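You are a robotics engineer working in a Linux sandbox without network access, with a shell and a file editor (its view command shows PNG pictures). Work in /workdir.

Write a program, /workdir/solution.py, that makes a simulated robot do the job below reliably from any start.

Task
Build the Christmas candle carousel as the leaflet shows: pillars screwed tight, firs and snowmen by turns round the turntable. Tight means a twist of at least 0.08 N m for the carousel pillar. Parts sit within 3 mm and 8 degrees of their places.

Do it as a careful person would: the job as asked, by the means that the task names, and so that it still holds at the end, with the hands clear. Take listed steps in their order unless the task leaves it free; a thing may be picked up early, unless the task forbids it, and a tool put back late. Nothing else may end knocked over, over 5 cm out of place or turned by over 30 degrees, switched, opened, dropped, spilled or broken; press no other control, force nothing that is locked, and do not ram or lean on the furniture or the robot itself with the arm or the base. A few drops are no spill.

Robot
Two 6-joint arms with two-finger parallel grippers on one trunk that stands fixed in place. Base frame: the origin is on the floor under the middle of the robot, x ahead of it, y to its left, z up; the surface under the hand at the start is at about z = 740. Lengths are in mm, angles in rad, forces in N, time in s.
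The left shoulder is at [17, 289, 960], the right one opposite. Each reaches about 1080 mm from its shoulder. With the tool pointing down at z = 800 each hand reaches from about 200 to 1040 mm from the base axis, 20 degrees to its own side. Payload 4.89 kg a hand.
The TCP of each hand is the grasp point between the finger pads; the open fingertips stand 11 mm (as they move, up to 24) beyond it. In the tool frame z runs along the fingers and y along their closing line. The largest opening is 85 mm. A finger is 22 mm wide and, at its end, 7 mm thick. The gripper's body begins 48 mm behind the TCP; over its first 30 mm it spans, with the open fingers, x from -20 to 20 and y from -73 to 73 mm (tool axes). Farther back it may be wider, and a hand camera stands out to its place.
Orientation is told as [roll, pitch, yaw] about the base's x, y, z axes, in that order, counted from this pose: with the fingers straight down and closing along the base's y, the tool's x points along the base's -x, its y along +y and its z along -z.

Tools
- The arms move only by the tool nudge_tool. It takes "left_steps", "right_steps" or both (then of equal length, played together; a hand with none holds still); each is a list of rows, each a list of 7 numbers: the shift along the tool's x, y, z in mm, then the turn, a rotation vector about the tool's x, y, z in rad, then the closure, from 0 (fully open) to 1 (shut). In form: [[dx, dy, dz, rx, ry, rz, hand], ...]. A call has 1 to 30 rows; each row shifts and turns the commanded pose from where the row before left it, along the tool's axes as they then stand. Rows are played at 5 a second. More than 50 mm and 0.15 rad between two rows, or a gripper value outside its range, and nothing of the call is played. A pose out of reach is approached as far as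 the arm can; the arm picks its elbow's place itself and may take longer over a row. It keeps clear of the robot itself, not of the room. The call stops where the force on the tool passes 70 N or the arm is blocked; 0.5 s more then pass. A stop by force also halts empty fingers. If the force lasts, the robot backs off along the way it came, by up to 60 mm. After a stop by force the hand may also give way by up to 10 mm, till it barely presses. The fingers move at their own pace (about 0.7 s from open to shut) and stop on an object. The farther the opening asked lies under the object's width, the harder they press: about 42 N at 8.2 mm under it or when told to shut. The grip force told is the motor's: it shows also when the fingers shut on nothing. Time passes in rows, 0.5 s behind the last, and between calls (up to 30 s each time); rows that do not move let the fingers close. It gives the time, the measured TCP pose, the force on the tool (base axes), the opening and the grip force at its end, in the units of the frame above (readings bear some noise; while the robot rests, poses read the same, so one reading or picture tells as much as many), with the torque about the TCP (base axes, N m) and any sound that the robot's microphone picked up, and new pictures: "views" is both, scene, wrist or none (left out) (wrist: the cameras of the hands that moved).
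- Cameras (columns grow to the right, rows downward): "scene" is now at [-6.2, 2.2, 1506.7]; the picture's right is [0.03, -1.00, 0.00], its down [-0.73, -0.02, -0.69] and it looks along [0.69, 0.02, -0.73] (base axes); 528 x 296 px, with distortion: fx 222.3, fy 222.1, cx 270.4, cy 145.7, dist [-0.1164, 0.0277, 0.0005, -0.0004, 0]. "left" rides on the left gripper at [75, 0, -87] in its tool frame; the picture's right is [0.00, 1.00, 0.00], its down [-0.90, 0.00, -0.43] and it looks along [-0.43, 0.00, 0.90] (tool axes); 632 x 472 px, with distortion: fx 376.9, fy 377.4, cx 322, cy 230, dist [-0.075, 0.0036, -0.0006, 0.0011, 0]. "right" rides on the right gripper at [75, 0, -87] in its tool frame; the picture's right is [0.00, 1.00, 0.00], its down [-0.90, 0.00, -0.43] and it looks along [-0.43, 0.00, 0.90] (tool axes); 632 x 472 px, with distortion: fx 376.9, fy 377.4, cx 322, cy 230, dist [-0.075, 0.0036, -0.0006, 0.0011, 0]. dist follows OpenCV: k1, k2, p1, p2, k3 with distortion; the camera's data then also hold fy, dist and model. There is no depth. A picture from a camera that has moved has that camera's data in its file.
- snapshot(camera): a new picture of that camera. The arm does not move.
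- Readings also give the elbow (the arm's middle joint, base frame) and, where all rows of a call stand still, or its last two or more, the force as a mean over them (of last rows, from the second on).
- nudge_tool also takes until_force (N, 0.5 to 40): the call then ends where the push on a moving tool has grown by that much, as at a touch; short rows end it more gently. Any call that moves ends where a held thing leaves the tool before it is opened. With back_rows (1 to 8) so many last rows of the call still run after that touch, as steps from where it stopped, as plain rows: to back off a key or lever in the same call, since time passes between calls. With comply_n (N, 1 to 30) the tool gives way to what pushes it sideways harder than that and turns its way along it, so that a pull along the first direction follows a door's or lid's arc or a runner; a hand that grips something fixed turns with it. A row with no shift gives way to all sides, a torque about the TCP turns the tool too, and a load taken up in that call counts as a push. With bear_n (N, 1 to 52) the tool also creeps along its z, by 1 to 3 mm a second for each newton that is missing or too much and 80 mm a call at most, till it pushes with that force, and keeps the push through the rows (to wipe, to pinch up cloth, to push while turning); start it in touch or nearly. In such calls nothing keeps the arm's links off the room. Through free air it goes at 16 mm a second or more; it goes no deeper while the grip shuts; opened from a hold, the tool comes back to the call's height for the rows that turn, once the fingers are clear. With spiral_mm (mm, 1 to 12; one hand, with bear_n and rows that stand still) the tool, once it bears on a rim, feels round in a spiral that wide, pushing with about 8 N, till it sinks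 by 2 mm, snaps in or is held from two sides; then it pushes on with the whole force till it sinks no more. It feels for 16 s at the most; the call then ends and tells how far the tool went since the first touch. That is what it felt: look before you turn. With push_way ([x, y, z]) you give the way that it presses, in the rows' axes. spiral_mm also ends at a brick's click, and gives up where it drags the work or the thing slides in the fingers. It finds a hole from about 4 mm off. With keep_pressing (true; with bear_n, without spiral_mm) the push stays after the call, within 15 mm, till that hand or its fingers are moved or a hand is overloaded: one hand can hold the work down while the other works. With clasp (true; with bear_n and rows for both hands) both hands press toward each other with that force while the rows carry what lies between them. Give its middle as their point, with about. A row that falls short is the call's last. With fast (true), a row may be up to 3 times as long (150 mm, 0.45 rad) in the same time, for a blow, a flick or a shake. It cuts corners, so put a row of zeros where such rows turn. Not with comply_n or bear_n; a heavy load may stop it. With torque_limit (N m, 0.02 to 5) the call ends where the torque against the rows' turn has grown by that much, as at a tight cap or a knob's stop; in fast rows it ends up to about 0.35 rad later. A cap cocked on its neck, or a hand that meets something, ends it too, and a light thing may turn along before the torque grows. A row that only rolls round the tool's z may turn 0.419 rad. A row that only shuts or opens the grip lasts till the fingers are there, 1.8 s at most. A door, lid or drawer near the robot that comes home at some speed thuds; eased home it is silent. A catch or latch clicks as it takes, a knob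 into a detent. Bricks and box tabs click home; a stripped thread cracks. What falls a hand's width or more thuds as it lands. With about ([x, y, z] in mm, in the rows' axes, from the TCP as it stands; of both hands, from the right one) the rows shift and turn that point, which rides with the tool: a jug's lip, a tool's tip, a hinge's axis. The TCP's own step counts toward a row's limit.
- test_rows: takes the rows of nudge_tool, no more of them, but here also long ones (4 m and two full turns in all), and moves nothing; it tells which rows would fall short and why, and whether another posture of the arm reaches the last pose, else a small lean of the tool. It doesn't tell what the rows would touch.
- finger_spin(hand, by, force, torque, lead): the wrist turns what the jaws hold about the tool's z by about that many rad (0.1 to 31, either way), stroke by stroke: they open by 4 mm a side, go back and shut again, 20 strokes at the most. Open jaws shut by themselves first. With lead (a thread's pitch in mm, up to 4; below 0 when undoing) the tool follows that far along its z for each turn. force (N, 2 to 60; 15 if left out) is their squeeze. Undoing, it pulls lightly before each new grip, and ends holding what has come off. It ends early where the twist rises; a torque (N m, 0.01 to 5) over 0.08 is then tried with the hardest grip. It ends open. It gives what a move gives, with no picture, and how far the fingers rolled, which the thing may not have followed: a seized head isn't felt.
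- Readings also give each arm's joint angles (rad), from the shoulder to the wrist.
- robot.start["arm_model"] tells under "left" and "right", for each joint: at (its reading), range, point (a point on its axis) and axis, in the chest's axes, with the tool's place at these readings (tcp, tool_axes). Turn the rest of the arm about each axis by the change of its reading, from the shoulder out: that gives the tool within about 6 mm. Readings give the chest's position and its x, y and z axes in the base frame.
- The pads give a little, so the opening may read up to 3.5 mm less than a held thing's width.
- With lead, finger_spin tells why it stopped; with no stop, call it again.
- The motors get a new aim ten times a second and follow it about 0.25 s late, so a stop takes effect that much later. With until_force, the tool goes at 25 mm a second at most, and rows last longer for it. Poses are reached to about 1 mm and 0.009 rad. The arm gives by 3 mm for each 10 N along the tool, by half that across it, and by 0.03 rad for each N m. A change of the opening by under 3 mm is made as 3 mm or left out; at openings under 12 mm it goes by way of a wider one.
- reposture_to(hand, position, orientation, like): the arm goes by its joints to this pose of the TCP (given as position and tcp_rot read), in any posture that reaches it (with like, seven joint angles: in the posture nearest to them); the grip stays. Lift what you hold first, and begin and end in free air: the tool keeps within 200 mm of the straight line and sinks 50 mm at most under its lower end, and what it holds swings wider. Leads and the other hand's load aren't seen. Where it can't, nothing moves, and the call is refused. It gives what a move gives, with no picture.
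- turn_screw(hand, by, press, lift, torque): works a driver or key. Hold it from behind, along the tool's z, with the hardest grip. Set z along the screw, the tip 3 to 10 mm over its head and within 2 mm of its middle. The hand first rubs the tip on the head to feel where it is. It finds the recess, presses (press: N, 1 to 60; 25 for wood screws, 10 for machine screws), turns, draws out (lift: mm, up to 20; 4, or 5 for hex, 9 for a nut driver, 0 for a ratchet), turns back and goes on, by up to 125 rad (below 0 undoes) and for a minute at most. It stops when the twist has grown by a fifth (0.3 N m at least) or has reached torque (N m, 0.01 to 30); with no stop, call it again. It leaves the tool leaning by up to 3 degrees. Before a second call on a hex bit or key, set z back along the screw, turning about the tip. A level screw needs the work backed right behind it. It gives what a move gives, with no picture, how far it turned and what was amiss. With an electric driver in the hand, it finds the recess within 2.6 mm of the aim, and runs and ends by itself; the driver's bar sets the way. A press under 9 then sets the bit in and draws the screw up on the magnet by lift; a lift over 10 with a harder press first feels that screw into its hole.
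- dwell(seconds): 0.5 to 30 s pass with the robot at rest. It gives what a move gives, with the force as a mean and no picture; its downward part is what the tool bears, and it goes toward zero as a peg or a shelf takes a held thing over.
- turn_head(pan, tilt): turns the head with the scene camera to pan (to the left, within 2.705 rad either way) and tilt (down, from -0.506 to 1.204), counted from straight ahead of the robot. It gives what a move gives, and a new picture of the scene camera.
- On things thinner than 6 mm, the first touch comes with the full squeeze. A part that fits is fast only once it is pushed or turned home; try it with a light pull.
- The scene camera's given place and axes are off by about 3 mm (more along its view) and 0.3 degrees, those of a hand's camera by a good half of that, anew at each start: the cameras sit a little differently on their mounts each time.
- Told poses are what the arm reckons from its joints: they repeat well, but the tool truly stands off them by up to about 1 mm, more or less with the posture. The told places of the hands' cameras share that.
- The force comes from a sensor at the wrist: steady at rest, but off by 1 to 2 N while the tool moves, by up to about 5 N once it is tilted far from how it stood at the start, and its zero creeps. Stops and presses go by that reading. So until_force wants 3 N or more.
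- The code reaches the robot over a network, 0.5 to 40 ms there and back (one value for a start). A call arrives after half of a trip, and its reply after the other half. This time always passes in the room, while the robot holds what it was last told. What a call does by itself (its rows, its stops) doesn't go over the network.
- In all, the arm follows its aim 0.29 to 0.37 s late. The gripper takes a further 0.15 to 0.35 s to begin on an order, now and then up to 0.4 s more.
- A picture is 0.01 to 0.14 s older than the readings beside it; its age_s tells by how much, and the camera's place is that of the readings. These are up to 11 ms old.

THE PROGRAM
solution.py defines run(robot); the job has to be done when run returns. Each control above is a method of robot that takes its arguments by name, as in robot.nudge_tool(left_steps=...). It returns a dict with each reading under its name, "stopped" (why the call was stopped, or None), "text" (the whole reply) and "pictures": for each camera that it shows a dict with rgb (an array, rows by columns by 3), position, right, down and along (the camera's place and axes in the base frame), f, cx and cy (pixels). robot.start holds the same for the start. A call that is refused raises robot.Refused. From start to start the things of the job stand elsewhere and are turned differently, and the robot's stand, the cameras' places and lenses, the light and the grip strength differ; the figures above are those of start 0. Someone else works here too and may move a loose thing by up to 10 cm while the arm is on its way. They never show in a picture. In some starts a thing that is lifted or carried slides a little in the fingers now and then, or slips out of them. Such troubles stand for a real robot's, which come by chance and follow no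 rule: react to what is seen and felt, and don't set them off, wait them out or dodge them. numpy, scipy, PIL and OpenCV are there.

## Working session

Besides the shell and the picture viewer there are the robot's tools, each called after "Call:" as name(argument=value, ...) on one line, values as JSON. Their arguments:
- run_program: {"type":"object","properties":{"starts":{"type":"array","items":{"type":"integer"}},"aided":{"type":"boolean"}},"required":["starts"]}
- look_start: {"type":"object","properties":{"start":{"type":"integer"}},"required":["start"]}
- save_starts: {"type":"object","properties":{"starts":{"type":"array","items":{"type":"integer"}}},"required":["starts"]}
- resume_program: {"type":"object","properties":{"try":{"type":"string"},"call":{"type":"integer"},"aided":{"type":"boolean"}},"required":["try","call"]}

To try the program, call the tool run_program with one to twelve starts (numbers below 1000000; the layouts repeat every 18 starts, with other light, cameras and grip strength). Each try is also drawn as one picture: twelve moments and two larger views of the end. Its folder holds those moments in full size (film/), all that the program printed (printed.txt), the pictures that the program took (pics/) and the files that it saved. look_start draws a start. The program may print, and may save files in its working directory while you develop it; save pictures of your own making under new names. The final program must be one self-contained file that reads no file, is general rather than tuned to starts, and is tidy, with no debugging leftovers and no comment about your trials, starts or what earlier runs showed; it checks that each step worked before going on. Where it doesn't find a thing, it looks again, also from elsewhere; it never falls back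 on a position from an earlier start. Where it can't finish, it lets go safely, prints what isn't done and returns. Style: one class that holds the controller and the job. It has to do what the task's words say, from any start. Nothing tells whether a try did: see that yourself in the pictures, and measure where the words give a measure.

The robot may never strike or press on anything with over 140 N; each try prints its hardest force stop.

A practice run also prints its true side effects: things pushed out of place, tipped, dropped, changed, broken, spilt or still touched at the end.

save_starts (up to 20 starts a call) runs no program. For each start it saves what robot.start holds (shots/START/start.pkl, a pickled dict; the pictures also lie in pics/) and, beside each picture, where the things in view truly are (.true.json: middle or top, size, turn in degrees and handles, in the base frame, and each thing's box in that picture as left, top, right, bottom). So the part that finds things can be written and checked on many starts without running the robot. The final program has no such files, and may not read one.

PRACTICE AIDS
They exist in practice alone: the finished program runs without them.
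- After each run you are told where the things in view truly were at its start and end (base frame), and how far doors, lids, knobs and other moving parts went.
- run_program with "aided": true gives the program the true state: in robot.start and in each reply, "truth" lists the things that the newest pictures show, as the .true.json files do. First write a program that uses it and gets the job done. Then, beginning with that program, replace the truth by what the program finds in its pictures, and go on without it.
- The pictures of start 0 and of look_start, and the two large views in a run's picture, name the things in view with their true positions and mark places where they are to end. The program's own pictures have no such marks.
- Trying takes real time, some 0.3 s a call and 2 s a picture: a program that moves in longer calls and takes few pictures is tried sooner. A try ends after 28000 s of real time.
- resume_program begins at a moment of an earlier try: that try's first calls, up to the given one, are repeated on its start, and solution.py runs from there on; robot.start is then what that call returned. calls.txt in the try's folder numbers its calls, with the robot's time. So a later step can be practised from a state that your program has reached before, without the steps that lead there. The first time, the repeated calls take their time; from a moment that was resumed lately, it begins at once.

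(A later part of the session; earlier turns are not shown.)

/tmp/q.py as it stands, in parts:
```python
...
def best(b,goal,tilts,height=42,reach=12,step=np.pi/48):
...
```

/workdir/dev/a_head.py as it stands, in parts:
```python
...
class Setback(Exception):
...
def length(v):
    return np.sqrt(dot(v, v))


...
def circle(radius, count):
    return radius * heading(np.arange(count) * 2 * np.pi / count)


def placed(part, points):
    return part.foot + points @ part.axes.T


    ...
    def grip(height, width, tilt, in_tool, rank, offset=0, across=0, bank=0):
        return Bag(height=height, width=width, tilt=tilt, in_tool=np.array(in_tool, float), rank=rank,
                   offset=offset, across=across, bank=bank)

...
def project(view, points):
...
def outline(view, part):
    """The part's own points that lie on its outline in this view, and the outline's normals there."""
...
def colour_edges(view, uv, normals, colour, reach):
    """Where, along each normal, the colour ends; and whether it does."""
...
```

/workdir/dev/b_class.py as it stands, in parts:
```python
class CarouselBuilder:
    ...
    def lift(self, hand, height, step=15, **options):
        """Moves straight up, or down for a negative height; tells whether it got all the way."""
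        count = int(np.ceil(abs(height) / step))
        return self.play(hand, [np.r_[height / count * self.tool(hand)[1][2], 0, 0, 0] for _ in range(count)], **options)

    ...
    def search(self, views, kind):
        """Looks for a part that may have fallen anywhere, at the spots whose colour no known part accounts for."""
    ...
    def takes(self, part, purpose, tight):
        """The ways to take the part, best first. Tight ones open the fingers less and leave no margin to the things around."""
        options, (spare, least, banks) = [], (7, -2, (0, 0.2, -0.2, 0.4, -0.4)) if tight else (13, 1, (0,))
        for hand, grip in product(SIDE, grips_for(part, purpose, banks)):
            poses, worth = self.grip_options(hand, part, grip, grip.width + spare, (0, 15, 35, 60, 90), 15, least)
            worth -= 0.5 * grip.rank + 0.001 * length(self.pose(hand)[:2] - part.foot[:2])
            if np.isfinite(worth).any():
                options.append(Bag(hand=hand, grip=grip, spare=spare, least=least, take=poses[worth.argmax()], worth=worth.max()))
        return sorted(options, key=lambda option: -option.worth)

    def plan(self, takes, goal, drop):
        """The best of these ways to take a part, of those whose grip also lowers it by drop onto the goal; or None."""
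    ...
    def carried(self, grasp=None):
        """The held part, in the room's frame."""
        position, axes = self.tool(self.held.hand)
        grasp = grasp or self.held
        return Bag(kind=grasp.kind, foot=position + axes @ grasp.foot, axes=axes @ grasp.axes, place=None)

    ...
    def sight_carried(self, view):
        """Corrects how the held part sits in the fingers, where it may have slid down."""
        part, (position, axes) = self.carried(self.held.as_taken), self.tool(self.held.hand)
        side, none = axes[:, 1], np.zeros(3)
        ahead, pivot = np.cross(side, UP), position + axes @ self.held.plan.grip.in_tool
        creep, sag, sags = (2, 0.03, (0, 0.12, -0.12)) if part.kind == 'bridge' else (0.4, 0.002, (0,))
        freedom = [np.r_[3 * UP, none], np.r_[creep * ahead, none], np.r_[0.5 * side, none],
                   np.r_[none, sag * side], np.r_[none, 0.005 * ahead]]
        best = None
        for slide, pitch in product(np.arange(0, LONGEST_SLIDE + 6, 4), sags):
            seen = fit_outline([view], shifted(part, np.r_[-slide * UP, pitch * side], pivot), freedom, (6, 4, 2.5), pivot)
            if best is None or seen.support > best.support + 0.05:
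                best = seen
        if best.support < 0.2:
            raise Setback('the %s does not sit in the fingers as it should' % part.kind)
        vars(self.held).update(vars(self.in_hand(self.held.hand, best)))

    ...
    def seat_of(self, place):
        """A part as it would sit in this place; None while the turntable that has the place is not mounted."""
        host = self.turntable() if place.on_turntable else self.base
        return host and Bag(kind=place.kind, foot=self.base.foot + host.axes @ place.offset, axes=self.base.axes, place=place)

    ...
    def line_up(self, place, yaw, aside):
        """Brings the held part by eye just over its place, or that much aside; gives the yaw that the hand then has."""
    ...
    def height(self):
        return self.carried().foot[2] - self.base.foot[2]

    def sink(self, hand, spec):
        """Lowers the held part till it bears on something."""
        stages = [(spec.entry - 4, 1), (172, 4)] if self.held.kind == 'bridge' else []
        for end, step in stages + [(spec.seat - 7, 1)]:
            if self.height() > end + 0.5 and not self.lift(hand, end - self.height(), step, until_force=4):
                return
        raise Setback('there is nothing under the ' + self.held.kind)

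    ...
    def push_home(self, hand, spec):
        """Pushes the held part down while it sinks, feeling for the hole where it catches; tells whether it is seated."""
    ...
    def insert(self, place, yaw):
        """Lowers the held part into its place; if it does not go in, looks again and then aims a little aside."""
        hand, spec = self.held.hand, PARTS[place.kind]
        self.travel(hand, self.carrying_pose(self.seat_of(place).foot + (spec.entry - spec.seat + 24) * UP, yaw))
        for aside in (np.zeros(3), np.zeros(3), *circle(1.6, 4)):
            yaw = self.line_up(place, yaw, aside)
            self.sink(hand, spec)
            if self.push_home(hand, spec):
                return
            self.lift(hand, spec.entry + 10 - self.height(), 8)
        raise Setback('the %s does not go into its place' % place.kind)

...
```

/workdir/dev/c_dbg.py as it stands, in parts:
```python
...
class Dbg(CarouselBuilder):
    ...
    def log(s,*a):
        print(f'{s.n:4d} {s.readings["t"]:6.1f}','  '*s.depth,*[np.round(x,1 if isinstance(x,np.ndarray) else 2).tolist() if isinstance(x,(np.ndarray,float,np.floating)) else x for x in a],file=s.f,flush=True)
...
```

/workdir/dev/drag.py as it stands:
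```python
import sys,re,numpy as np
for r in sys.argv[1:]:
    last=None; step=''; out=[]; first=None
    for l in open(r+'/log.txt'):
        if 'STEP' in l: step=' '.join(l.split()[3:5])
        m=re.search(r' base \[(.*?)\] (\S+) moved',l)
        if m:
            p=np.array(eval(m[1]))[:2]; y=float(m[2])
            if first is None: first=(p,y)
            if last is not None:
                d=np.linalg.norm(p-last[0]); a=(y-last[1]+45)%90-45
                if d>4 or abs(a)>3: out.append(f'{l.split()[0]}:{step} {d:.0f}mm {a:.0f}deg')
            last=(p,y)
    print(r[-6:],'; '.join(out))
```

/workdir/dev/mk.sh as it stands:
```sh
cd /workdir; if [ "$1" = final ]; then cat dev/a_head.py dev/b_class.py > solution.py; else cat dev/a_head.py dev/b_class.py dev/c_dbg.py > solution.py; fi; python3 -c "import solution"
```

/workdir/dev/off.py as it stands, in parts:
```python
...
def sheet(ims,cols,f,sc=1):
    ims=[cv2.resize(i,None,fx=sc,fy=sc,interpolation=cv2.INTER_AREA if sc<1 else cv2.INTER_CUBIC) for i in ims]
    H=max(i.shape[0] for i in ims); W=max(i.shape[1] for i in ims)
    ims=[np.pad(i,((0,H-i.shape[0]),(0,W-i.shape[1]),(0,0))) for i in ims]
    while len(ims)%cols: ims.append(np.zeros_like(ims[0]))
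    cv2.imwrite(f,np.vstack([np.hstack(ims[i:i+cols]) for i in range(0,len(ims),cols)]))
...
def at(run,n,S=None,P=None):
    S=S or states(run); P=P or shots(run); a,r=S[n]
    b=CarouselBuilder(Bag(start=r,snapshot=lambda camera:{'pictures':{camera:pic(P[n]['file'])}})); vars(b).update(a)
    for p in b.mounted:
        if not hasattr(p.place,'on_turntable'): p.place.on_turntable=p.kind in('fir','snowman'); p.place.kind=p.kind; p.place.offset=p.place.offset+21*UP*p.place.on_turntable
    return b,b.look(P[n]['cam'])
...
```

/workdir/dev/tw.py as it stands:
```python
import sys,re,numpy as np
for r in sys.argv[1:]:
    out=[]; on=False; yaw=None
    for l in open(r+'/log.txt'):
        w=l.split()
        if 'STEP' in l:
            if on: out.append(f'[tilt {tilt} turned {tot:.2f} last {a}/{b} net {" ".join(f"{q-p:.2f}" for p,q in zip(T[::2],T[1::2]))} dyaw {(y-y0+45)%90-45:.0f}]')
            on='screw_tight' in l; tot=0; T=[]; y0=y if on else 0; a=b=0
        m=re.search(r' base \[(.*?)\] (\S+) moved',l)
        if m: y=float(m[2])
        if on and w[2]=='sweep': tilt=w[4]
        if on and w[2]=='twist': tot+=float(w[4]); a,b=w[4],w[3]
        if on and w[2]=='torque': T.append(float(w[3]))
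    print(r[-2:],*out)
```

```bash
cd /workdir && cat > dev/mis.py <<'E'
import re,glob,json,numpy as np,collections,sys
R=collections.defaultdict(list)
for d in sorted(glob.glob('runs/018*')+glob.glob('runs/019*')+glob.glob('runs/02[0-2]*')):
    P={}
    for l in open(d+'/pics.jsonl'):
        p=json.loads(l); P[p['n']]=p
    L=open(d+'/log.txt').read().split('\n'); plan=None; first=True
    for i,l in enumerate(L):
        if 'STEP fill' in l: first=True
        m=re.search(r" plan .*\('(\w+)', ([-\d.]+), .*\[(.*?)\]\)",l)
        if m: plan=(m[1],float(m[2]),eval(m[3]))
        m=re.match(r" *(\d+) .* held (\w+) .*true d(\[.*?\])",l)
        if m and first and ' base [' in L[i+1] and P[int(m[1])]['why']=='line_up':
            first=False; T={t['name']:t for t in P[int(m[1])]['truth']}
            if 'carousel base' not in T: continue
            eb=np.array(T['carousel base']['centre'][:2])-np.array(eval(re.search(r'base (\[.*?\])',L[i+1])[1]))[:2]
            eh=np.array(eval(m[3]))[:2]; a=plan[2][len(plan[2])//2]; M=np.array([[np.cos(a),np.sin(a)],[-np.sin(a),np.cos(a)]])
            if abs(eh).max()<8: R[m[2],plan[1]].append(np.r_[M@eh,M@eb,M@(eh-eb)])
np.set_printoptions(precision=2,suppress=True)
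for k,v in sorted(R.items()):
    v=np.array(v)
    if len(v)>3: print(k,len(v),'held',v[:,:2].mean(0),v[:,:2].std(0),'base',v[:,2:4].mean(0),v[:,2:4].std(0),'mis',v[:,4:].mean(0),v[:,4:].std(0))
E
python3 dev/mis.py
```

```text
('bridge', 0.0) 27 held [-0.38 -0.2 ] [0.83 0.92] base [-0.28 -0.06] [0.84 0.71] mis [-0.1  -0.15] [0.4  0.67]
('bridge', 0.45) 14 held [-1.34 -0.01] [0.79 0.9 ] base [-0.13 -0.08] [0.87 0.89] mis [-1.2   0.07] [0.7  0.55]
('candle', 0.0) 18 held [-0.25 -0.24] [0.64 0.75] base [ 0.1  -0.16] [0.68 0.75] mis [-0.36 -0.08] [0.49 0.43]
('candle', 0.1) 100 held [-0.62 -0.11] [0.78 0.82] base [-0.1  -0.12] [0.75 1.  ] mis [-0.52  0.01] [0.65 0.56]
('candle', 0.2) 38 held [-0.87  0.03] [0.87 0.74] base [-0.44 -0.02] [0.9  0.74] mis [-0.43  0.04] [0.97 0.44]
('candle', 0.3) 7 held [-0.85  0.11] [0.51 1.1 ] base [-0.47  0.07] [0.93 0.92] mis [-0.38  0.03] [1.03 0.4 ]
('candle', 0.6) 11 held [-1.25 -0.56] [0.95 0.55] base [-0.34 -0.87] [0.83 0.67] mis [-0.91  0.31] [1.48 0.38]
('fan', 0.2) 35 held [-0.3  -0.01] [0.84 0.85] base [-0.13 -0.13] [0.79 1.08] mis [-0.17  0.13] [0.58 0.54]
('finial', 0.0) 48 held [-0.42 -0.06] [0.92 0.58] base [-0.35  0.02] [1.09 0.68] mis [-0.07 -0.08] [0.7  0.47]
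('finial', 0.2) 23 held [-0.45 -0.19] [0.76 0.81] base [-0.29 -0.12] [0.85 0.94] mis [-0.16 -0.07] [0.71 0.46]
('finial', 0.5) 5 held [-1.01  0.02] [0.74 0.6 ] base [-0.88  0.06] [0.79 0.86] mis [-0.12 -0.04] [0.6  0.51]
('finial', 0.6) 4 held [-0.17  0.14] [0.6  0.45] base [-0.04  0.35] [0.73 0.33] mis [-0.12 -0.21] [0.17 0.22]
('fir', 0.3) 13 held [-0.53 -0.1 ] [0.71 0.76] base [-0.16 -0.11] [0.66 0.83] mis [-0.38  0.01] [0.52 0.47]
('fir', 0.4) 86 held [-0.74 -0.06] [0.82 0.87] base [-0.12  0.01] [0.78 0.82] mis [-0.62 -0.07] [0.58 0.45]
('pillar', 0.0) 57 held [-0.02 -0.13] [1.02 0.85] base [-0.12  0.01] [1.01 0.96] mis [ 0.1  -0.14] [0.44 0.42]
('pillar', 0.15) 33 held [-0.17 -0.3 ] [0.75 0.96] base [-0.26 -0.42] [0.84 1.  ] mis [0.09 0.12] [0.44 0.42]
('pillar', 0.3) 8 held [-0.24 -0.12] [0.73 1.08] base [-0.31 -0.16] [0.62 1.19] mis [0.07 0.04] [0.57 0.38]
('pillar', 0.45) 8 held [-0.67 -0.29] [0.96 0.89] base [-0.65 -0.09] [0.99 0.75] mis [-0.01 -0.2 ] [0.44 0.41]
('pillar', 0.6) 4 held [-0.49 -0.65] [0.58 0.93] base [-0.1  -0.92] [0.38 0.68] mis [-0.38  0.27] [0.39 0.6 ]
('snowman', 0.3) 25 held [-0.39 -0.17] [0.59 0.72] base [ 0.02 -0.03] [0.67 0.85] mis [-0.41 -0.14] [0.51 0.44]
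('snowman', 0.4) 72 held [-0.84 -0.07] [0.79 0.77] base [-0.2  -0.04] [0.64 0.84] mis [-0.64 -0.02] [0.57 0.44]
('turntable', 0.0) 23 held [ 0.23 -0.32] [0.78 0.59] base [-0.   -0.07] [0.82 0.64] mis [ 0.23 -0.25] [0.36 0.35]
('turntable', 0.15) 15 held [ 0.07 -0.15] [0.72 0.66] base [-0.2  -0.12] [0.73 0.51] mis [ 0.27 -0.03] [0.42 0.41]
('turntable', 0.3) 10 held [-0.45 -0.01] [0.85 0.98] base [-0.55 -0.  ] [0.88 0.89] mis [ 0.11 -0.01] [0.41 0.44]
('turntable', 0.45) 5 held [-0.46  0.19] [0.45 0.93] base [-1.06  0.33] [0.29 0.82] mis [ 0.59 -0.14] [0.25 0.51]
```

```bash
cd /workdir && cat > /tmp/t5.py <<'E'
exec(open('dev/off.py').read())
ims=[]
for run,n in (('022_start124',606),('023_start129',394)):
    b,v=at(run,n); b.sight_carried(v); c=b.carried()
    pts,nor=outline(v,c); uv=project(v,placed(c,pts)); e,ok=colour_edges(v,uv,nor,'brown',2.5)
    k=3.2; cx,cy=uv.mean(0); M=np.array([[k,0,-(cx-90)*k],[0,k,-(uv[:,1].min()-15)*k]])
    im=cv2.warpAffine(np.clip(255*(v.rgb/255)**.6,0,255).astype(np.uint8)[...,::-1].copy(),M,(600,880),flags=cv2.INTER_CUBIC)
    for q in uv: cv2.circle(im,tuple(np.round(M@np.r_[q,1]).astype(int).tolist()),1,(255,0,255),-1)
    for q in e[ok]: cv2.circle(im,tuple(np.round(M@np.r_[q,1]).astype(int).tolist()),1,(0,255,0),-1)
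    ims.append(im[::-1,::-1].copy())
sheet(ims,2,'/tmp/a.png')
E
python3 /tmp/t5.py
```

```text
(no output)
```

View /tmp/a.png

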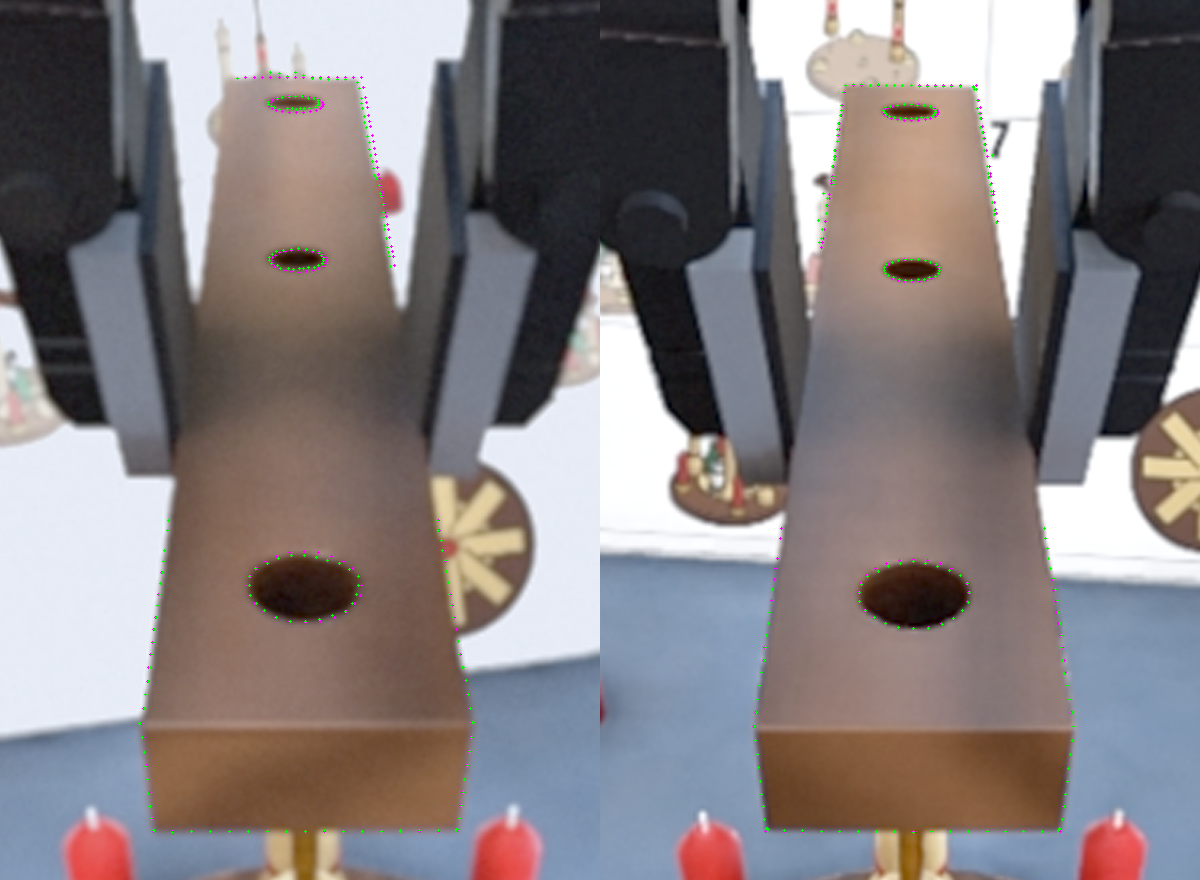

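```bash
cd /workdir && for r in 126 134 135; do grep -B4 -A7 SETBACK runs/023_start$r/log.txt | grep -v "STEP free\|STEP insp" | sed "s/'out': //; s/'no': /n/; s/'cup': /c/; s/'nc': /n/; s/  */ /g" | cut -c1-170; echo; done; python3 - <<'E'
import re,glob,numpy as np
R=[]
for f in glob.glob('runs/01[89]*/log.txt')+glob.glob('runs/02*/log.txt'):
    for l in open(f):
        m=re.search(r"held (\w+) d .*'out': ([\d.]+)",l)
        if m: R.append((m[1],float(m[2]),f[5:17]))
for k in set(r[0] for r in R):
    v=sorted((r[1],r[2]) for r in R if r[0]==k and not(k=='bridge' and '129' in r[2])); print(k,len(v),[x[0] for x in v[:6]],v[0][1],v[len(v)//2][0])
E
```

```text
 354 701.1 STEP fill finial
 354 701.1 plan finial [847.5, 282.5, 772.0] ('left', 0, 14, 0, 18.8, [0.0, 0.0, 0.0, -1.83, 0.0, 0.0]) 0.16
 358 712.0 sight finial [849.2, 280.1, 740.0] moved [1.7, -2.4, 0.0] {0.87, n66} 
 362 718.6 settle 2 [-0.5, 0.6, 0.1]
 365 723.0 SETBACK the fingers did not close on the finial
 365 723.0 STEP survey 
 384 751.4 stock 8 True 1236 lacking []
 390 762.4 base [713.6, -66.4, 740.0] 71.0 moved [0.6, 0.6, 0.0] 0.52 {0.72, n1243, c0.53, n300}
 397 780.8 identify finial [877.5, 185.0, 754.4] True mid [878.0, 184.8, 754.4] lean 0.0 bearing 0.0 sup 0.92 
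 397 780.8 STEP fill finial

 384 765.6 STEP fill bridge
 384 765.6 plan bridge [612.4, -57.5, 768.0] ('right', 0.45, 7, 30, 21.5, [0.0, 0.45, 0.0, -0.34, 0.45, 0.0]) 0.32
 387 771.7 sight bridge [655.1, -57.3, 740.0] moved [2.6, 0.2, 0.0] {0.97, n364} 
 390 777.7 settle 1 [-0.2, 0.2, 0.7]
 393 781.9 SETBACK the fingers did not close on the bridge
 393 781.9 STEP survey 
 413 814.4 stock 8 True 1833 lacking []
 419 826.2 base [884.1, -57.3, 740.0] 160.56 moved [3.1, 2.2, 0.0] 0.08 {0.71, n1251, c0.52, n312}
 425 840.9 identify bridge [650.0, -150.0, 746.0] True mid [649.1, -150.2, 746.0] lean 0.0 bearing -168.43 sup 1.01 
 425 840.9 STEP fill bridge

 355 686.0 sight finial [916.3, -9.4, 740.0] moved [-1.2, 0.6, 0.0] {0.86, n73} 
 357 690.5 settle 0 [-0.4, -0.2, -0.5]
 360 693.5 held finial d [-0.1, 0.8, -0.2] w 20.0 {0.79, n71} 
 361 693.5 !! ['heard: thud', 'stopped in row 11 (right hand): the held thing left the tool; the commanded pose is now the measured one'] finial from [916.3, -9.4, 740.0]
 361 697.3 SETBACK the finial slipped out
 361 697.3 STEP survey 
 381 728.2 stock 8 True 1203 lacking []
 387 738.9 base [740.0, 16.9, 740.0] 84.28 moved [-0.0, -0.6, 0.0] 0.05 {0.73, n1186, c0.45, n275}
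 394 756.4 identify finial [717.5, 245.0, 754.4] True mid [719.3, 245.2, 754.4] lean 0.0 bearing 0.0 sup 0.94 
 394 756.4 STEP fill finial

pillar 279 [0.61, 0.61, 0.61, 0.63, 0.64, 0.65] 018_start62/ 0.83
candle 454 [0.42, 0.49, 0.49, 0.5, 0.51, 0.51] 022_start124 0.67
fan 107 [0.3, 0.42, 0.44, 0.45, 0.45, 0.45] 021_start99/ 0.64
turntable 139 [0.51, 0.58, 0.6, 0.62, 0.62, 0.63] 022_start124 0.87
snowman 261 [0.25, 0.3, 0.32, 0.38, 0.39, 0.39] 019_start89/ 0.78
finial 213 [0.0, 0.42, 0.48, 0.5, 0.53, 0.54] 020_start96/ 0.76
bridge 178 [0.49, 0.5, 0.55, 0.57, 0.58, 0.6] 023_start130 0.81
fir 254 [0.3, 0.32, 0.35, 0.36, 0.38, 0.38] 022_start125 0.55
```

```bash
cd /workdir && python3 - <<'E'
s=open('dev/b_class.py').read()
s=s.replace("""        if best.support < 0.2:
""","""        if best.support < (0.4 if part.kind == 'bridge' else 0.2):
""")
s=s.replace("""        for aside in (np.zeros(3), np.zeros(3), *circle(1.6, 4)):
            yaw = self.line_up(place, yaw, aside)
            self.sink(hand, spec)
            if self.push_home(hand, spec):
                return
            self.lift(hand, spec.entry + 10 - self.height(), 8)
""","""        for aside in (np.zeros(3), np.zeros(3), *circle(1.7, 6)):
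            yaw = self.line_up(place, yaw, aside)
            self.sink(hand, spec)
            would_tip = place.kind == 'bridge' and self.height() > spec.entry - 5
            if not would_tip and self.push_home(hand, spec):
                return
            dragged = length((self.carried().foot - self.seat_of(place).foot)[:2]) > 8
            self.lift(hand, spec.entry + 10 - self.height(), 8)
            if dragged:
                break
""")
s=s.replace("""worth -= 0.5 * grip.rank + 0.001""","""worth -= (1 if part.kind == 'bridge' else 0.5) * grip.rank + 0.001""")
open('dev/b_class.py','w').write(s)
E
sh dev/mk.sh; python3 dev/tw.py runs/023* | cut -c1-200 | head -12
```

```text
26 [tilt 0 turned 25.19 last 0.86/1.15 net 0.13 dyaw -1] [tilt 0 turned 25.27 last 0.94/1.15 net 0.14 dyaw -3]
27 [tilt 0 turned 25.19 last 0.87/1.15 net 0.15 dyaw -2] [tilt 0 turned 25.15 last 0.04/0.5 net 0.02 0.14 dyaw -1]
28 [tilt 0 turned 25.17 last 0.05/0.5 net 0.05 0.13 dyaw -0] [tilt 0 turned 25.18 last 0.85/1.15 net 0.13 dyaw -1]
29 [tilt 0 turned 25.22 last 0.9/1.15 net 0.14 dyaw -4] [tilt 0 turned 25.31 last 0.96/1.15 net 0.14 dyaw -0]
30 [tilt 0 turned 25.15 last 0.81/1.15 net 0.12 dyaw 0] [tilt 0 turned 25.16 last 0.84/1.16 net 0.14 dyaw -2]
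31 [tilt 0 turned 25.18 last 0.85/1.15 net 0.15 dyaw -1] [tilt 0 turned 25.16 last 0.01/0.5 net 0.05 0.12 dyaw -1]
32 [tilt 0 turned 25.20 last 0.87/1.15 net 0.11 dyaw -2] [tilt 0 turned 25.21 last 0.88/1.16 net 0.12 dyaw -1]
33 [tilt 0 turned 25.22 last 0.04/0.5 net 0.02 0.14 dyaw -3] [tilt 0 turned 25.17 last 0.83/1.15 net 0.14 dyaw -2]
34 [tilt 0.6 turned 25.11 last 0.09/0.5 net 0.08 0.13 dyaw -1] [tilt 0 turned 25.17 last 0.84/1.15 net 0.13 dyaw 0]
35 [tilt 0 turned 25.16 last 0.82/1.15 net 0.14 dyaw -2] [tilt 0 turned 25.14 last 0.81/1.15 net 0.13 dyaw -0]
```

Call:
run_program(starts=[136,137,138,139,140,141,142,143,147,152])

```text
start 136: the program ran to its end; ended at 908 s after 508 calls; force stops 0; side effects: none; picture: runs/024_start136/film.png
truly, at the start (base frame, mm): carousel base middle [784.0, 34.0, 755.0], turned -2.0 degrees; finial middle [732.0, 225.0, 754.0], turned 135.0 degrees; finial middle [738.0, 275.0, 754.0], turned 6.0 degrees; carousel turntable middle [819.0, -237.0, 835.0], turned -40.0 degrees; wooden fir middle [651.0, -70.0, 768.0], turned -85.0 degrees; wooden snowman middle [719.0, -248.0, 767.0], turned 39.0 degrees; wooden fir middle [718.0, -149.0, 768.0], turned -84.0 degrees; wooden snowman middle [555.0, -335.0, 767.0], turned 122.0 degrees; carousel bridge middle [560.0, 133.0, 746.0], turned 36.0 degrees; fan wheel middle [557.0, 343.0, 760.0], turned 163.0 degrees; short candle middle [482.0, -58.0, 771.0], turned -165.0 degrees; short candle middle [586.0, -63.0, 771.0], turned -9.0 degrees; short candle middle [654.0, -217.0, 771.0], turned -119.0 degrees; short candle middle [481.0, -219.0, 771.0], turned 86.0 degrees; carousel pillar middle [790.0, 180.0, 814.0], turned -118.0 degrees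; carousel pillar middle [801.0, 271.0, 814.0], turned -111.0 degrees
truly, at the end (base frame, mm): carousel base middle [785.0, 36.0, 755.0], turned -5.0 degrees; finial middle [851.0, 30.0, 910.0], turned 98.0 degrees; finial middle [719.0, 41.0, 910.0], turned -3.0 degrees; carousel turntable middle [785.0, 36.0, 856.0], turned -6.0 degrees; wooden fir middle [788.0, 68.0, 794.0], turned 153.0 degrees; wooden snowman middle [817.0, 33.0, 793.0], turned -157.0 degrees; wooden fir middle [781.0, 4.0, 794.0], turned -17.0 degrees; wooden snowman middle [753.0, 40.0, 793.0], turned 114.0 degrees; carousel bridge middle [784.0, 36.0, 889.0], turned -5.0 degrees; fan wheel middle [785.0, 36.0, 951.0], turned 141.0 degrees; short candle middle [738.0, 91.0, 789.0], turned 166.0 degrees; short candle middle [840.0, 83.0, 789.0], turned -54.0 degrees; short candle middle [831.0, -19.0, 789.0], turned -7.0 degrees; short candle middle [730.0, -11.0, 789.0], turned 139.0 degrees; carousel pillar middle [850.0, 31.0, 833.0], turned -128.0 degrees; carousel pillar middle [719.0, 41.0, 833.0], turned -131.0 degrees
The carousel is built.

start 137: the program ran to its end; ended at 911 s after 450 calls; force stops 0; side effects: none; picture: runs/024_start137/film.png
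truly, at the start (base frame, mm): carousel base middle [813.0, -48.0, 755.0], turned 167.0 degrees; finial middle [900.0, 170.0, 754.0], turned -20.0 degrees; finial middle [917.0, 126.0, 754.0], turned 92.0 degrees; carousel turntable middle [863.0, -255.0, 835.0], turned 129.0 degrees; wooden fir middle [666.0, -240.0, 768.0], turned 86.0 degrees; wooden snowman middle [739.0, -297.0, 767.0], turned 33.0 degrees; wooden fir middle [756.0, -350.0, 768.0], turned -83.0 degrees; wooden snowman middle [669.0, -118.0, 767.0], turned -17.0 degrees; carousel bridge middle [578.0, -14.0, 746.0], turned 60.0 degrees; fan wheel middle [672.0, 228.0, 760.0], turned -151.0 degrees; short candle middle [615.0, -157.0, 771.0], turned 134.0 degrees; short candle middle [538.0, -251.0, 771.0], turned -99.0 degrees; short candle middle [653.0, -304.0, 771.0], turned -152.0 degrees; short candle middle [722.0, -436.0, 771.0], turned -121.0 degrees; carousel pillar middle [801.0, 91.0, 814.0], turned -87.0 degrees; carousel pillar middle [858.0, 106.0, 814.0], turned -71.0 degrees
truly, at the end (base frame, mm): carousel base middle [813.0, -46.0, 755.0], turned 162.0 degrees; finial middle [750.0, -27.0, 910.0], turned -26.0 degrees; finial middle [877.0, -66.0, 910.0], turned 106.0 degrees; carousel turntable middle [814.0, -46.0, 856.0], turned 72.0 degrees; wooden fir middle [823.0, -15.0, 794.0], turned 2.0 degrees; wooden snowman middle [783.0, -36.0, 793.0], turned 16.0 degrees; wooden fir middle [804.0, -77.0, 794.0], turned -9.0 degrees; wooden snowman middle [844.0, -56.0, 793.0], turned 125.0 degrees; carousel bridge middle [813.0, -47.0, 889.0], turned -18.0 degrees; fan wheel middle [814.0, -46.0, 951.0], turned -166.0 degrees; short candle middle [877.0, -13.0, 789.0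], turned 96.0 degrees; short candle middle [781.0, 18.0, 789.0], turned -139.0 degrees; short candle middle [847.0, -110.0, 789.0], turned -55.0 degrees; short candle middle [749.0, -79.0, 789.0], turned -58.0 degrees; carousel pillar middle [750.0, -26.0, 833.0], turned -96.0 degrees; carousel pillar middle [876.0, -66.0, 833.0], turned -83.0 degrees
The carousel is built.

start 138: the program ran to its end; ended at 819 s after 418 calls; force stops 0; side effects: none; picture: runs/024_start138/film.png
truly, at the start (base frame, mm): carousel base middle [768.0, -32.0, 755.0], turned 96.0 degrees; finial middle [574.0, 67.0, 754.0], turned 55.0 degrees; finial middle [512.0, 97.0, 754.0], turned -166.0 degrees; carousel turntable middle [781.0, -241.0, 835.0], turned 138.0 degrees; wooden fir middle [624.0, -176.0, 768.0], turned -140.0 degrees; wooden snowman middle [667.0, -434.0, 767.0], turned -110.0 degrees; wooden fir middle [660.0, -322.0, 768.0], turned 168.0 degrees; wooden snowman middle [653.0, -275.0, 767.0], turned -47.0 degrees; carousel bridge middle [589.0, -55.0, 746.0], turned -123.0 degrees; fan wheel middle [657.0, 208.0, 760.0], turned -162.0 degrees; short candle middle [576.0, -168.0, 771.0], turned 89.0 degrees; short candle middle [557.0, -283.0, 775.0], turned -96.0 degrees; short candle middle [499.0, -202.0, 771.0], turned 161.0 degrees; short candle middle [524.0, -429.0, 771.0], turned -158.0 degrees; carousel pillar middle [810.0, 104.0, 814.0], turned -114.0 degrees; carousel pillar middle [866.0, 178.0, 814.0], turned -111.0 degrees
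truly, at the end (base frame, mm): carousel base middle [768.0, -28.0, 755.0], turned 94.0 degrees; finial middle [773.0, -94.0, 910.0], turned 116.0 degrees; finial middle [763.0, 38.0, 910.0], turned 133.0 degrees; carousel turntable middle [768.0, -28.0, 856.0], turned 96.0 degrees; wooden fir middle [800.0, -25.0, 794.0], turned 49.0 degrees; wooden snowman middle [765.0, 4.0, 793.0], turned -170.0 degrees; wooden fir middle [736.0, -32.0, 794.0], turned 176.0 degrees; wooden snowman middle [771.0, -60.0, 793.0], turned 89.0 degrees; carousel bridge middle [768.0, -28.0, 889.0], turned -86.0 degrees; fan wheel middle [768.0, -28.0, 951.0], turned -174.0 degrees; short candle middle [822.0, -75.0, 789.0], turned 62.0 degrees; short candle middle [721.0, -83.0, 789.0], turned -66.0 degrees; short candle middle [814.0, 27.0, 789.0], turned 171.0 degrees; short candle middle [713.0, 19.0, 789.0], turned -167.0 degrees; carousel pillar middle [773.0, -94.0, 833.0], turned -129.0 degrees; carousel pillar middle [763.0, 38.0, 833.0], turned -126.0 degrees
The carousel is built.

start 139: the program ran to its end; ended at 867 s after 444 calls; force stops 0; side effects: none; picture: runs/024_start139/film.png
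truly, at the start (base frame, mm): carousel base middle [822.0, 53.0, 755.0], turned -5.0 degrees; finial middle [528.0, -16.0, 754.0], turned -15.0 degrees; finial middle [676.0, -38.0, 754.0], turned 48.0 degrees; carousel turntable middle [846.0, -209.0, 835.0], turned 77.0 degrees; wooden fir middle [597.0, -67.0, 768.0], turned -61.0 degrees; wooden snowman middle [786.0, -78.0, 767.0], turned 92.0 degrees; wooden fir middle [650.0, -243.0, 768.0], turned 180.0 degrees; wooden snowman middle [541.0, -281.0, 767.0], turned 163.0 degrees; carousel bridge middle [617.0, 86.0, 746.0], turned -132.0 degrees; fan wheel middle [641.0, 382.0, 760.0], turned 175.0 degrees; short candle middle [671.0, -165.0, 771.0], turned 87.0 degrees; short candle middle [734.0, -117.0, 771.0], turned 172.0 degrees; short candle middle [542.0, -195.0, 771.0], turned -150.0 degrees; short candle middle [684.0, -335.0, 771.0], turned 85.0 degrees; carousel pillar middle [758.0, 240.0, 814.0], turned -61.0 degrees; carousel pillar middle [875.0, 187.0, 814.0], turned -109.0 degrees
truly, at the end (base frame, mm): carousel base middle [821.0, 60.0, 755.0], turned -13.0 degrees; finial middle [757.0, 75.0, 910.0], turned 0.0 degrees; finial middle [886.0, 45.0, 910.0], turned 63.0 degrees; carousel turntable middle [822.0, 60.0, 856.0], turned 77.0 degrees; wooden fir middle [829.0, 91.0, 794.0], turned 133.0 degrees; wooden snowman middle [853.0, 52.0, 793.0], turned -125.0 degrees; wooden fir middle [814.0, 29.0, 794.0], turned -114.0 degrees; wooden snowman middle [790.0, 67.0, 793.0], turned 139.0 degrees; carousel bridge middle [821.0, 60.0, 889.0], turned 167.0 degrees; fan wheel middle [822.0, 60.0, 951.0], turned 152.0 degrees; short candle middle [860.0, -2.0, 789.0], turned 163.0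 degrees; short candle middle [882.0, 98.0, 789.0], turned 96.0 degrees; short candle middle [783.0, 120.0, 789.0], turned -177.0 degrees; short candle middle [761.0, 21.0, 789.0], turned 145.0 degrees; carousel pillar middle [757.0, 74.0, 833.0], turned -65.0 degrees; carousel pillar middle [886.0, 45.0, 833.0], turned -124.0 degrees
The carousel is built.

start 140: the program ran to its end; ended at 867 s after 430 calls; force stops 0; side effects: none; picture: runs/024_start140/film.png
truly, at the start (base frame, mm): carousel base middle [771.0, -65.0, 755.0], turned -162.0 degrees; finial middle [540.0, 65.0, 754.0], turned 172.0 degrees; finial middle [788.0, 256.0, 754.0], turned -157.0 degrees; carousel turntable middle [851.0, -279.0, 835.0], turned -18.0 degrees; wooden fir middle [677.0, -218.0, 768.0], turned -53.0 degrees; wooden snowman middle [616.0, -423.0, 767.0], turned -96.0 degrees; wooden fir middle [757.0, -348.0, 768.0], turned -120.0 degrees; wooden snowman middle [768.0, -469.0, 767.0], turned 36.0 degrees; carousel bridge middle [606.0, 10.0, 746.0], turned -77.0 degrees; fan wheel middle [660.0, 221.0, 760.0], turned -109.0 degrees; short candle middle [622.0, -130.0, 771.0], turned 128.0 degrees; short candle middle [533.0, -233.0, 771.0], turned -59.0 degrees; short candle middle [555.0, -288.0, 771.0], turned -63.0 degrees; short candle middle [749.0, -257.0, 771.0], turned -61.0 degrees; carousel pillar middle [909.0, 99.0, 814.0], turned -86.0 degrees; carousel pillar middle [829.0, 85.0, 814.0], turned -93.0 degrees
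truly, at the end (base frame, mm): carousel base middle [771.0, -68.0, 755.0], turned -164.0 degrees; finial middle [708.0, -86.0, 910.0], turned 150.0 degrees; finial middle [834.0, -49.0, 910.0], turned -141.0 degrees; carousel turntable middle [771.0, -68.0, 856.0], turned 15.0 degrees; wooden fir middle [762.0, -37.0, 794.0], turned -130.0 degrees; wooden snowman middle [802.0, -60.0, 793.0], turned 106.0 degrees; wooden fir middle [779.0, -99.0, 794.0], turned -8.0 degrees; wooden snowman middle [740.0, -76.0, 793.0], turned 58.0 degrees; carousel bridge middle [771.0, -68.0, 889.0], turned -164.0 degrees; fan wheel middle [771.0, -68.0, 951.0], turned -132.0 degrees; short candle middle [805.0, -4.0, 789.0], turned 84.0 degrees; short candle middle [736.0, -132.0, 789.0], turned 16.0 degrees; short candle middle [708.0, -33.0, 789.0], turned -64.0 degrees; short candle middle [835.0, -103.0, 789.0], turned 75.0 degrees; carousel pillar middle [708.0, -87.0, 833.0], turned -100.0 degrees; carousel pillar middle [834.0, -49.0, 833.0], turned -100.0 degrees
The carousel is built.

start 141: the program ran to its end; ended at 1031 s after 573 calls; force stops 0; side effects: none; picture: runs/024_start141/film.png
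truly, at the start (base frame, mm): carousel base middle [828.0, -21.0, 755.0], turned 180.0 degrees; finial middle [634.0, 21.0, 754.0], turned -47.0 degrees; carousel turntable middle [867.0, -249.0, 835.0], turned -6.0 degrees; wooden fir middle [819.0, -156.0, 768.0], turned -122.0 degrees; wooden snowman middle [792.0, -431.0, 767.0], turned 174.0 degrees; wooden fir middle [763.0, -185.0, 768.0], turned -145.0 degrees; wooden snowman middle [770.0, -379.0, 767.0], turned -30.0 degrees; carousel bridge middle [747.0, 141.0, 746.0], turned 0.0 degrees; fan wheel middle [677.0, 272.0, 760.0], turned 19.0 degrees; short candle middle [749.0, -140.0, 771.0], turned 113.0 degrees; short candle middle [645.0, -210.0, 775.0], turned -90.0 degrees; short candle middle [635.0, -352.0, 771.0], turned 34.0 degrees; short candle middle [697.0, -334.0, 771.0], turned -128.0 degrees; carousel pillar middle [922.0, 148.0, 814.0], turned -121.0 degrees; carousel pillar middle [863.0, 262.0, 814.0], turned -91.0 degrees; card holder middle [645.0, -230.0, 749.0], turned -90.0 degrees
truly, at the end (base frame, mm): carousel base middle [828.0, -21.0, 755.0], turned 177.0 degrees; finial middle [894.0, -25.0, 910.0], turned -77.0 degrees; finial middle [763.0, -18.0, 910.0], turned -27.0 degrees; carousel turntable middle [829.0, -21.0, 856.0], turned -4.0 degrees; wooden fir middle [830.0, 11.0, 794.0], turned 135.0 degrees; wooden snowman middle [797.0, -19.0, 793.0], turned -179.0 degrees; wooden fir middle [826.0, -53.0, 794.0], turned -124.0 degrees; wooden snowman middle [861.0, -23.0, 793.0], turned 148.0 degrees; carousel bridge middle [828.0, -22.0, 889.0], turned -3.0 degrees; fan wheel middle [829.0, -21.0, 951.0], turned -4.0 degrees; short candle middle [882.0, 27.0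, 789.0], turned 53.0 degrees; short candle middle [876.0, -75.0, 789.0], turned 0.0 degrees; short candle middle [775.0, -70.0, 789.0], turned 101.0 degrees; short candle middle [780.0, 32.0, 789.0], turned 172.0 degrees; carousel pillar middle [894.0, -25.0, 833.0], turned -139.0 degrees; carousel pillar middle [763.0, -18.0, 833.0], turned -115.0 degrees
The carousel is built.

start 142: the program ran to its end; ended at 1003 s after 509 calls; force stops 0; side effects: none; picture: runs/024_start142/film.png
truly, at the start (base frame, mm): carousel base middle [824.0, -50.0, 755.0], turned 174.0 degrees; finial middle [934.0, 140.0, 754.0], turned 104.0 degrees; finial middle [600.0, 21.0, 754.0], turned 30.0 degrees; carousel turntable middle [794.0, -233.0, 835.0], turned -42.0 degrees; wooden fir middle [584.0, -111.0, 768.0], turned -64.0 degrees; wooden snowman middle [743.0, -390.0, 767.0], turned -122.0 degrees; wooden fir middle [755.0, -341.0, 768.0], turned 103.0 degrees; wooden snowman middle [707.0, -337.0, 767.0], turned -119.0 degrees; carousel bridge middle [656.0, -92.0, 746.0], turned 88.0 degrees; fan wheel middle [714.0, 207.0, 760.0], turned -96.0 degrees; short candle middle [563.0, -201.0, 771.0], turned -147.0 degrees; short candle middle [595.0, -158.0, 771.0], turned 173.0 degrees; short candle middle [562.0, -278.0, 771.0], turned -9.0 degrees; short candle middle [637.0, -392.0, 771.0], turned -68.0 degrees; carousel pillar middle [876.0, 92.0, 814.0], turned -108.0 degrees; carousel pillar middle [839.0, 198.0, 814.0], turned -96.0 degrees
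truly, at the end (base frame, mm): carousel base middle [827.0, -59.0, 755.0], turned 179.0 degrees; finial middle [892.0, -61.0, 910.0], turned 86.0 degrees; finial middle [761.0, -57.0, 910.0], turned 0.0 degrees; carousel turntable middle [827.0, -59.0, 856.0], turned 1.0 degrees; wooden fir middle [826.0, -27.0, 794.0], turned -115.0 degrees; wooden snowman middle [795.0, -60.0, 793.0], turned -156.0 degrees; wooden fir middle [827.0, -91.0, 794.0], turned -160.0 degrees; wooden snowman middle [859.0, -58.0, 793.0], turned 76.0 degrees; carousel bridge middle [827.0, -59.0, 889.0], turned -2.0 degrees; fan wheel middle [827.0, -59.0, 951.0], turned -118.0 degrees; short candle middle [876.0, -111.0, 789.0], turned -56.0 degrees; short candle middle [879.0, -9.0, 789.0], turned 145.0 degrees; short candle middle [777.0, -7.0, 789.0], turned -69.0 degrees; short candle middle [774.0, -109.0, 789.0], turned 2.0 degrees; carousel pillar middle [893.0, -60.0, 833.0], turned -110.0 degrees; carousel pillar middle [761.0, -57.0, 833.0], turned -109.0 degrees
Setback: the fingers did not close on the finial
The carousel is built.

start 143: the program ran to its end; ended at 967 s after 466 calls; force stops 0; side effects: none; picture: runs/024_start143/film.png
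truly, at the start (base frame, mm): carousel base middle [870.0, 59.0, 755.0], turned -97.0 degrees; finial middle [1024.0, -43.0, 754.0], turned -127.0 degrees; finial middle [728.0, 125.0, 754.0], turned -36.0 degrees; carousel turntable middle [915.0, -140.0, 835.0], turned -90.0 degrees; wooden fir middle [814.0, -98.0, 768.0], turned 126.0 degrees; wooden snowman middle [797.0, -224.0, 767.0], turned -118.0 degrees; wooden fir middle [890.0, -234.0, 768.0], turned 149.0 degrees; wooden snowman middle [1025.0, -122.0, 767.0], turned 79.0 degrees; carousel bridge middle [648.0, 55.0, 746.0], turned -80.0 degrees; fan wheel middle [749.0, 348.0, 760.0], turned 63.0 degrees; short candle middle [751.0, -70.0, 771.0], turned 51.0 degrees; short candle middle [664.0, -77.0, 771.0], turned 161.0 degrees; short candle middle [794.0, -268.0, 771.0], turned 108.0 degrees; short candle middle [746.0, -237.0, 771.0], turned 19.0 degrees; carousel pillar middle [835.0, 198.0, 814.0], turned -110.0 degrees; carousel pillar middle [962.0, 209.0, 814.0], turned -97.0 degrees
truly, at the end (base frame, mm): carousel base middle [845.0, 49.0, 755.0], turned -104.0 degrees; finial middle [828.0, -15.0, 910.0], turned -74.0 degrees; finial middle [861.0, 113.0, 910.0], turned 53.0 degrees; carousel turntable middle [845.0, 49.0, 856.0], turned 166.0 degrees; wooden fir middle [876.0, 41.0, 794.0], turned -77.0 degrees; wooden snowman middle [852.0, 80.0, 793.0], turned -111.0 degrees; wooden fir middle [814.0, 56.0, 794.0], turned 140.0 degrees; wooden snowman middle [837.0, 17.0, 793.0], turned 165.0 degrees; carousel bridge middle [845.0, 49.0, 889.0], turned -104.0 degrees; fan wheel middle [845.0, 49.0, 951.0], turned 40.0 degrees; short candle middle [907.0, 86.0, 789.0], turned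 79.0 degrees; short candle middle [881.0, -13.0, 789.0], turned 161.0 degrees; short candle middle [782.0, 13.0, 789.0], turned 123.0 degrees; short candle middle [808.0, 111.0, 789.0], turned 34.0 degrees; carousel pillar middle [861.0, 113.0, 833.0], turned -115.0 degrees; carousel pillar middle [828.0, -15.0, 833.0], turned -118.0 degrees
The carousel is built.

start 147: the program ran to its end; ended at 807 s after 419 calls; force stops 0; side effects: none; picture: runs/024_start147/film.png
truly, at the start (base frame, mm): carousel base middle [689.0, 115.0, 755.0], turned 7.0 degrees; finial middle [627.0, -112.0, 754.0], turned 165.0 degrees; finial middle [858.0, 247.0, 754.0], turned 145.0 degrees; carousel turntable middle [768.0, -133.0, 835.0], turned -171.0 degrees; wooden fir middle [838.0, 71.0, 768.0], turned -119.0 degrees; wooden snowman middle [804.0, -51.0, 767.0], turned 78.0 degrees; wooden fir middle [659.0, -246.0, 768.0], turned 38.0 degrees; wooden snowman middle [509.0, 51.0, 767.0], turned -163.0 degrees; carousel bridge middle [492.0, -117.0, 746.0], turned 88.0 degrees; fan wheel middle [652.0, 332.0, 760.0], turned -98.0 degrees; short candle middle [608.0, -19.0, 771.0], turned 177.0 degrees; short candle middle [601.0, -60.0, 771.0], turned -121.0 degrees; short candle middle [676.0, -82.0, 771.0], turned 109.0 degrees; short candle middle [619.0, -292.0, 771.0], turned -109.0 degrees; carousel pillar middle [859.0, 178.0, 814.0], turned -84.0 degrees; carousel pillar middle [796.0, 275.0, 814.0], turned -114.0 degrees
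truly, at the end (base frame, mm): carousel base middle [689.0, 115.0, 755.0], turned 8.0 degrees; finial middle [625.0, 106.0, 910.0], turned -157.0 degrees; finial middle [755.0, 125.0, 910.0], turned 153.0 degrees; carousel turntable middle [689.0, 116.0, 856.0], turned -173.0 degrees; wooden fir middle [685.0, 148.0, 794.0], turned -129.0 degrees; wooden snowman middle [721.0, 120.0, 793.0], turned -120.0 degrees; wooden fir middle [694.0, 84.0, 794.0], turned 120.0 degrees; wooden snowman middle [658.0, 111.0, 793.0], turned 158.0 degrees; carousel bridge middle [690.0, 115.0, 889.0], turned -172.0 degrees; fan wheel middle [689.0, 115.0, 951.0], turned -120.0 degrees; short candle middle [747.0, 72.0, 789.0], turned -101.0 degrees; short candle middle [646.0, 58.0, 789.0], turned -75.0 degrees; short candle middle [733.0, 173.0, 789.0], turned 49.0 degrees; short candle middle [632.0, 159.0, 789.0], turned -161.0 degrees; carousel pillar middle [755.0, 125.0, 833.0], turned -88.0 degrees; carousel pillar middle [624.0, 106.0, 833.0], turned -124.0 degrees
The carousel is built.

start 152: the program ran to its end; ended at 980 s after 505 calls; force stops 0; side effects: none; picture: runs/024_start152/film.png
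truly, at the start (base frame, mm): carousel base middle [881.0, -52.0, 755.0], turned 162.0 degrees; finial middle [698.0, 90.0, 754.0], turned 60.0 degrees; finial middle [593.0, 48.0, 754.0], turned -117.0 degrees; carousel turntable middle [926.0, -241.0, 835.0], turned -87.0 degrees; wooden fir middle [681.0, -151.0, 768.0], turned 92.0 degrees; wooden snowman middle [599.0, -110.0, 767.0], turned 12.0 degrees; wooden fir middle [718.0, -284.0, 768.0], turned -71.0 degrees; wooden snowman middle [931.0, -379.0, 767.0], turned -27.0 degrees; carousel bridge middle [654.0, -57.0, 746.0], turned -1.0 degrees; fan wheel middle [658.0, 228.0, 760.0], turned 90.0 degrees; short candle middle [593.0, -265.0, 771.0], turned -39.0 degrees; short candle middle [659.0, -218.0, 775.0], turned 67.0 degrees; short candle middle [651.0, -298.0, 775.0], turned -96.0 degrees; short candle middle [606.0, -391.0, 771.0], turned 24.0 degrees; carousel pillar middle [792.0, 138.0, 814.0], turned -54.0 degrees; carousel pillar middle [957.0, 181.0, 814.0], turned -84.0 degrees
truly, at the end (base frame, mm): carousel base middle [882.0, -51.0, 755.0], turned 161.0 degrees; finial middle [945.0, -73.0, 910.0], turned 15.0 degrees; finial middle [820.0, -30.0, 910.0], turned -164.0 degrees; carousel turntable middle [883.0, -51.0, 856.0], turned -110.0 degrees; wooden fir middle [893.0, -21.0, 794.0], turned -54.0 degrees; wooden snowman middle [913.0, -62.0, 793.0], turned 145.0 degrees; wooden fir middle [872.0, -81.0, 794.0], turned -4.0 degrees; wooden snowman middle [852.0, -41.0, 793.0], turned -43.0 degrees; carousel bridge middle [882.0, -52.0, 889.0], turned -19.0 degrees; fan wheel middle [883.0, -52.0, 951.0], turned 68.0 degrees; short candle middle [851.0, 14.0, 789.0],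 turned -75.0 degrees; short candle middle [947.0, -20.0, 789.0], turned 30.0 degrees; short candle middle [817.0, -83.0, 789.0], turned 76.0 degrees; carousel pillar middle [820.0, -30.0, 833.0], turned -61.0 degrees; carousel pillar middle [945.0, -73.0, 833.0], turned -100.0 degrees; card holder middle [654.0, -277.0, 749.0], turned -97.0 degrees
Setback: the bridge slipped out
The carousel is built.
```

```bash
cd /workdir && ls runs/024_start141; cat > dev/odd.py <<'E'
import sys,re,collections
for r in sys.argv[1:]:
    out=[]; step=''; n=collections.Counter(); at=0
    def flush():
        if n['sink']>1 or n['feel']>0 or n['settle']>6: out.append(f"{at}:{step} sink{n['sink']} feel{n['feel']}")
    for l in open(r+'/log.txt'):
        w=l.split()
        if len(w)<3: continue
        if w[2]=='STEP':
            if w[3] in('fill','screw_tight','survey','stand_back'): flush(); n.clear(); step=' '.join(w[4:5]); at=w[0]
            elif w[3] in('restand','relay','make_room','draw_base_nearer','tidy'): out.append(w[0]+':'+w[3]+' '+' '.join(w[4:5]))
        elif w[2] in('SETBACK','FAILED'): out.append(w[0]+':SB '+' '.join(w[3:])[:45])
        elif w[2]=='plan' and 'tight' in l: n['tight']+=1; out.append(w[0]+':tight')
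        else: n[w[2]]+=1
        if 'leant' in l: out.append('LEANT')
    print(r[-3:],'; '.join(out))
E
python3 dev/odd.py runs/023* runs/024*; python3 dev/drag.py runs/024* | cut -c1-160; awk '/STEP/{print $1,$4,$5}' runs/024_start141/log.txt | tr '\n' ';'
```

```text
calls.txt
film
film.png
log.txt
pics
pics.jsonl
printed.txt
room.pkl
solution.py
states.pkl
126 365:SB the fingers did not close on the finial
127 
128 
129 337:restand bridge; 344:SB the fingers met something at the bridge; 370:restand bridge; 461:SB the bridge does not go into its place; 383:bridge sink6 feel9
130 
131 
132 
133 
134 393:SB the fingers did not close on the bridge
135 361:SB the finial slipped out
136 
137 
138 
139 
140 
141 
142 409:SB the fingers did not close on the finial; 461:finial sink1 feel1
143 325:draw_base_nearer 
147 326:restand bridge
152 393:SB the bridge slipped out
art136 
art137 123:screw_tight pillar 3mm -3deg
art138 
art139 113:screw_tight pillar 9mm -8deg
art140 
art141 
art142 120:screw_tight pillar 5mm 5deg; 340:fill candle 4mm 0deg
art143 338:draw_base_nearer 24mm -8deg
art147 
art152 
0 free_hands ;0 survey ;33 fill pillar;49 screw_tight pillar;247 fill pillar;264 screw_tight pillar;302 fill turntable;319 fill snowman;319 present snowman;347 fill fir;347 present fir;373 fill snowman;373 present snowman;399 fill fir;399 present fir;425 fill candle;443 fill candle;459 fill candle;478 fill candle;494 fill bridge;513 fill finial;529 fill finial;546 fill fan;564 inspect ;571 stand_back ;571 free_hands ;
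```

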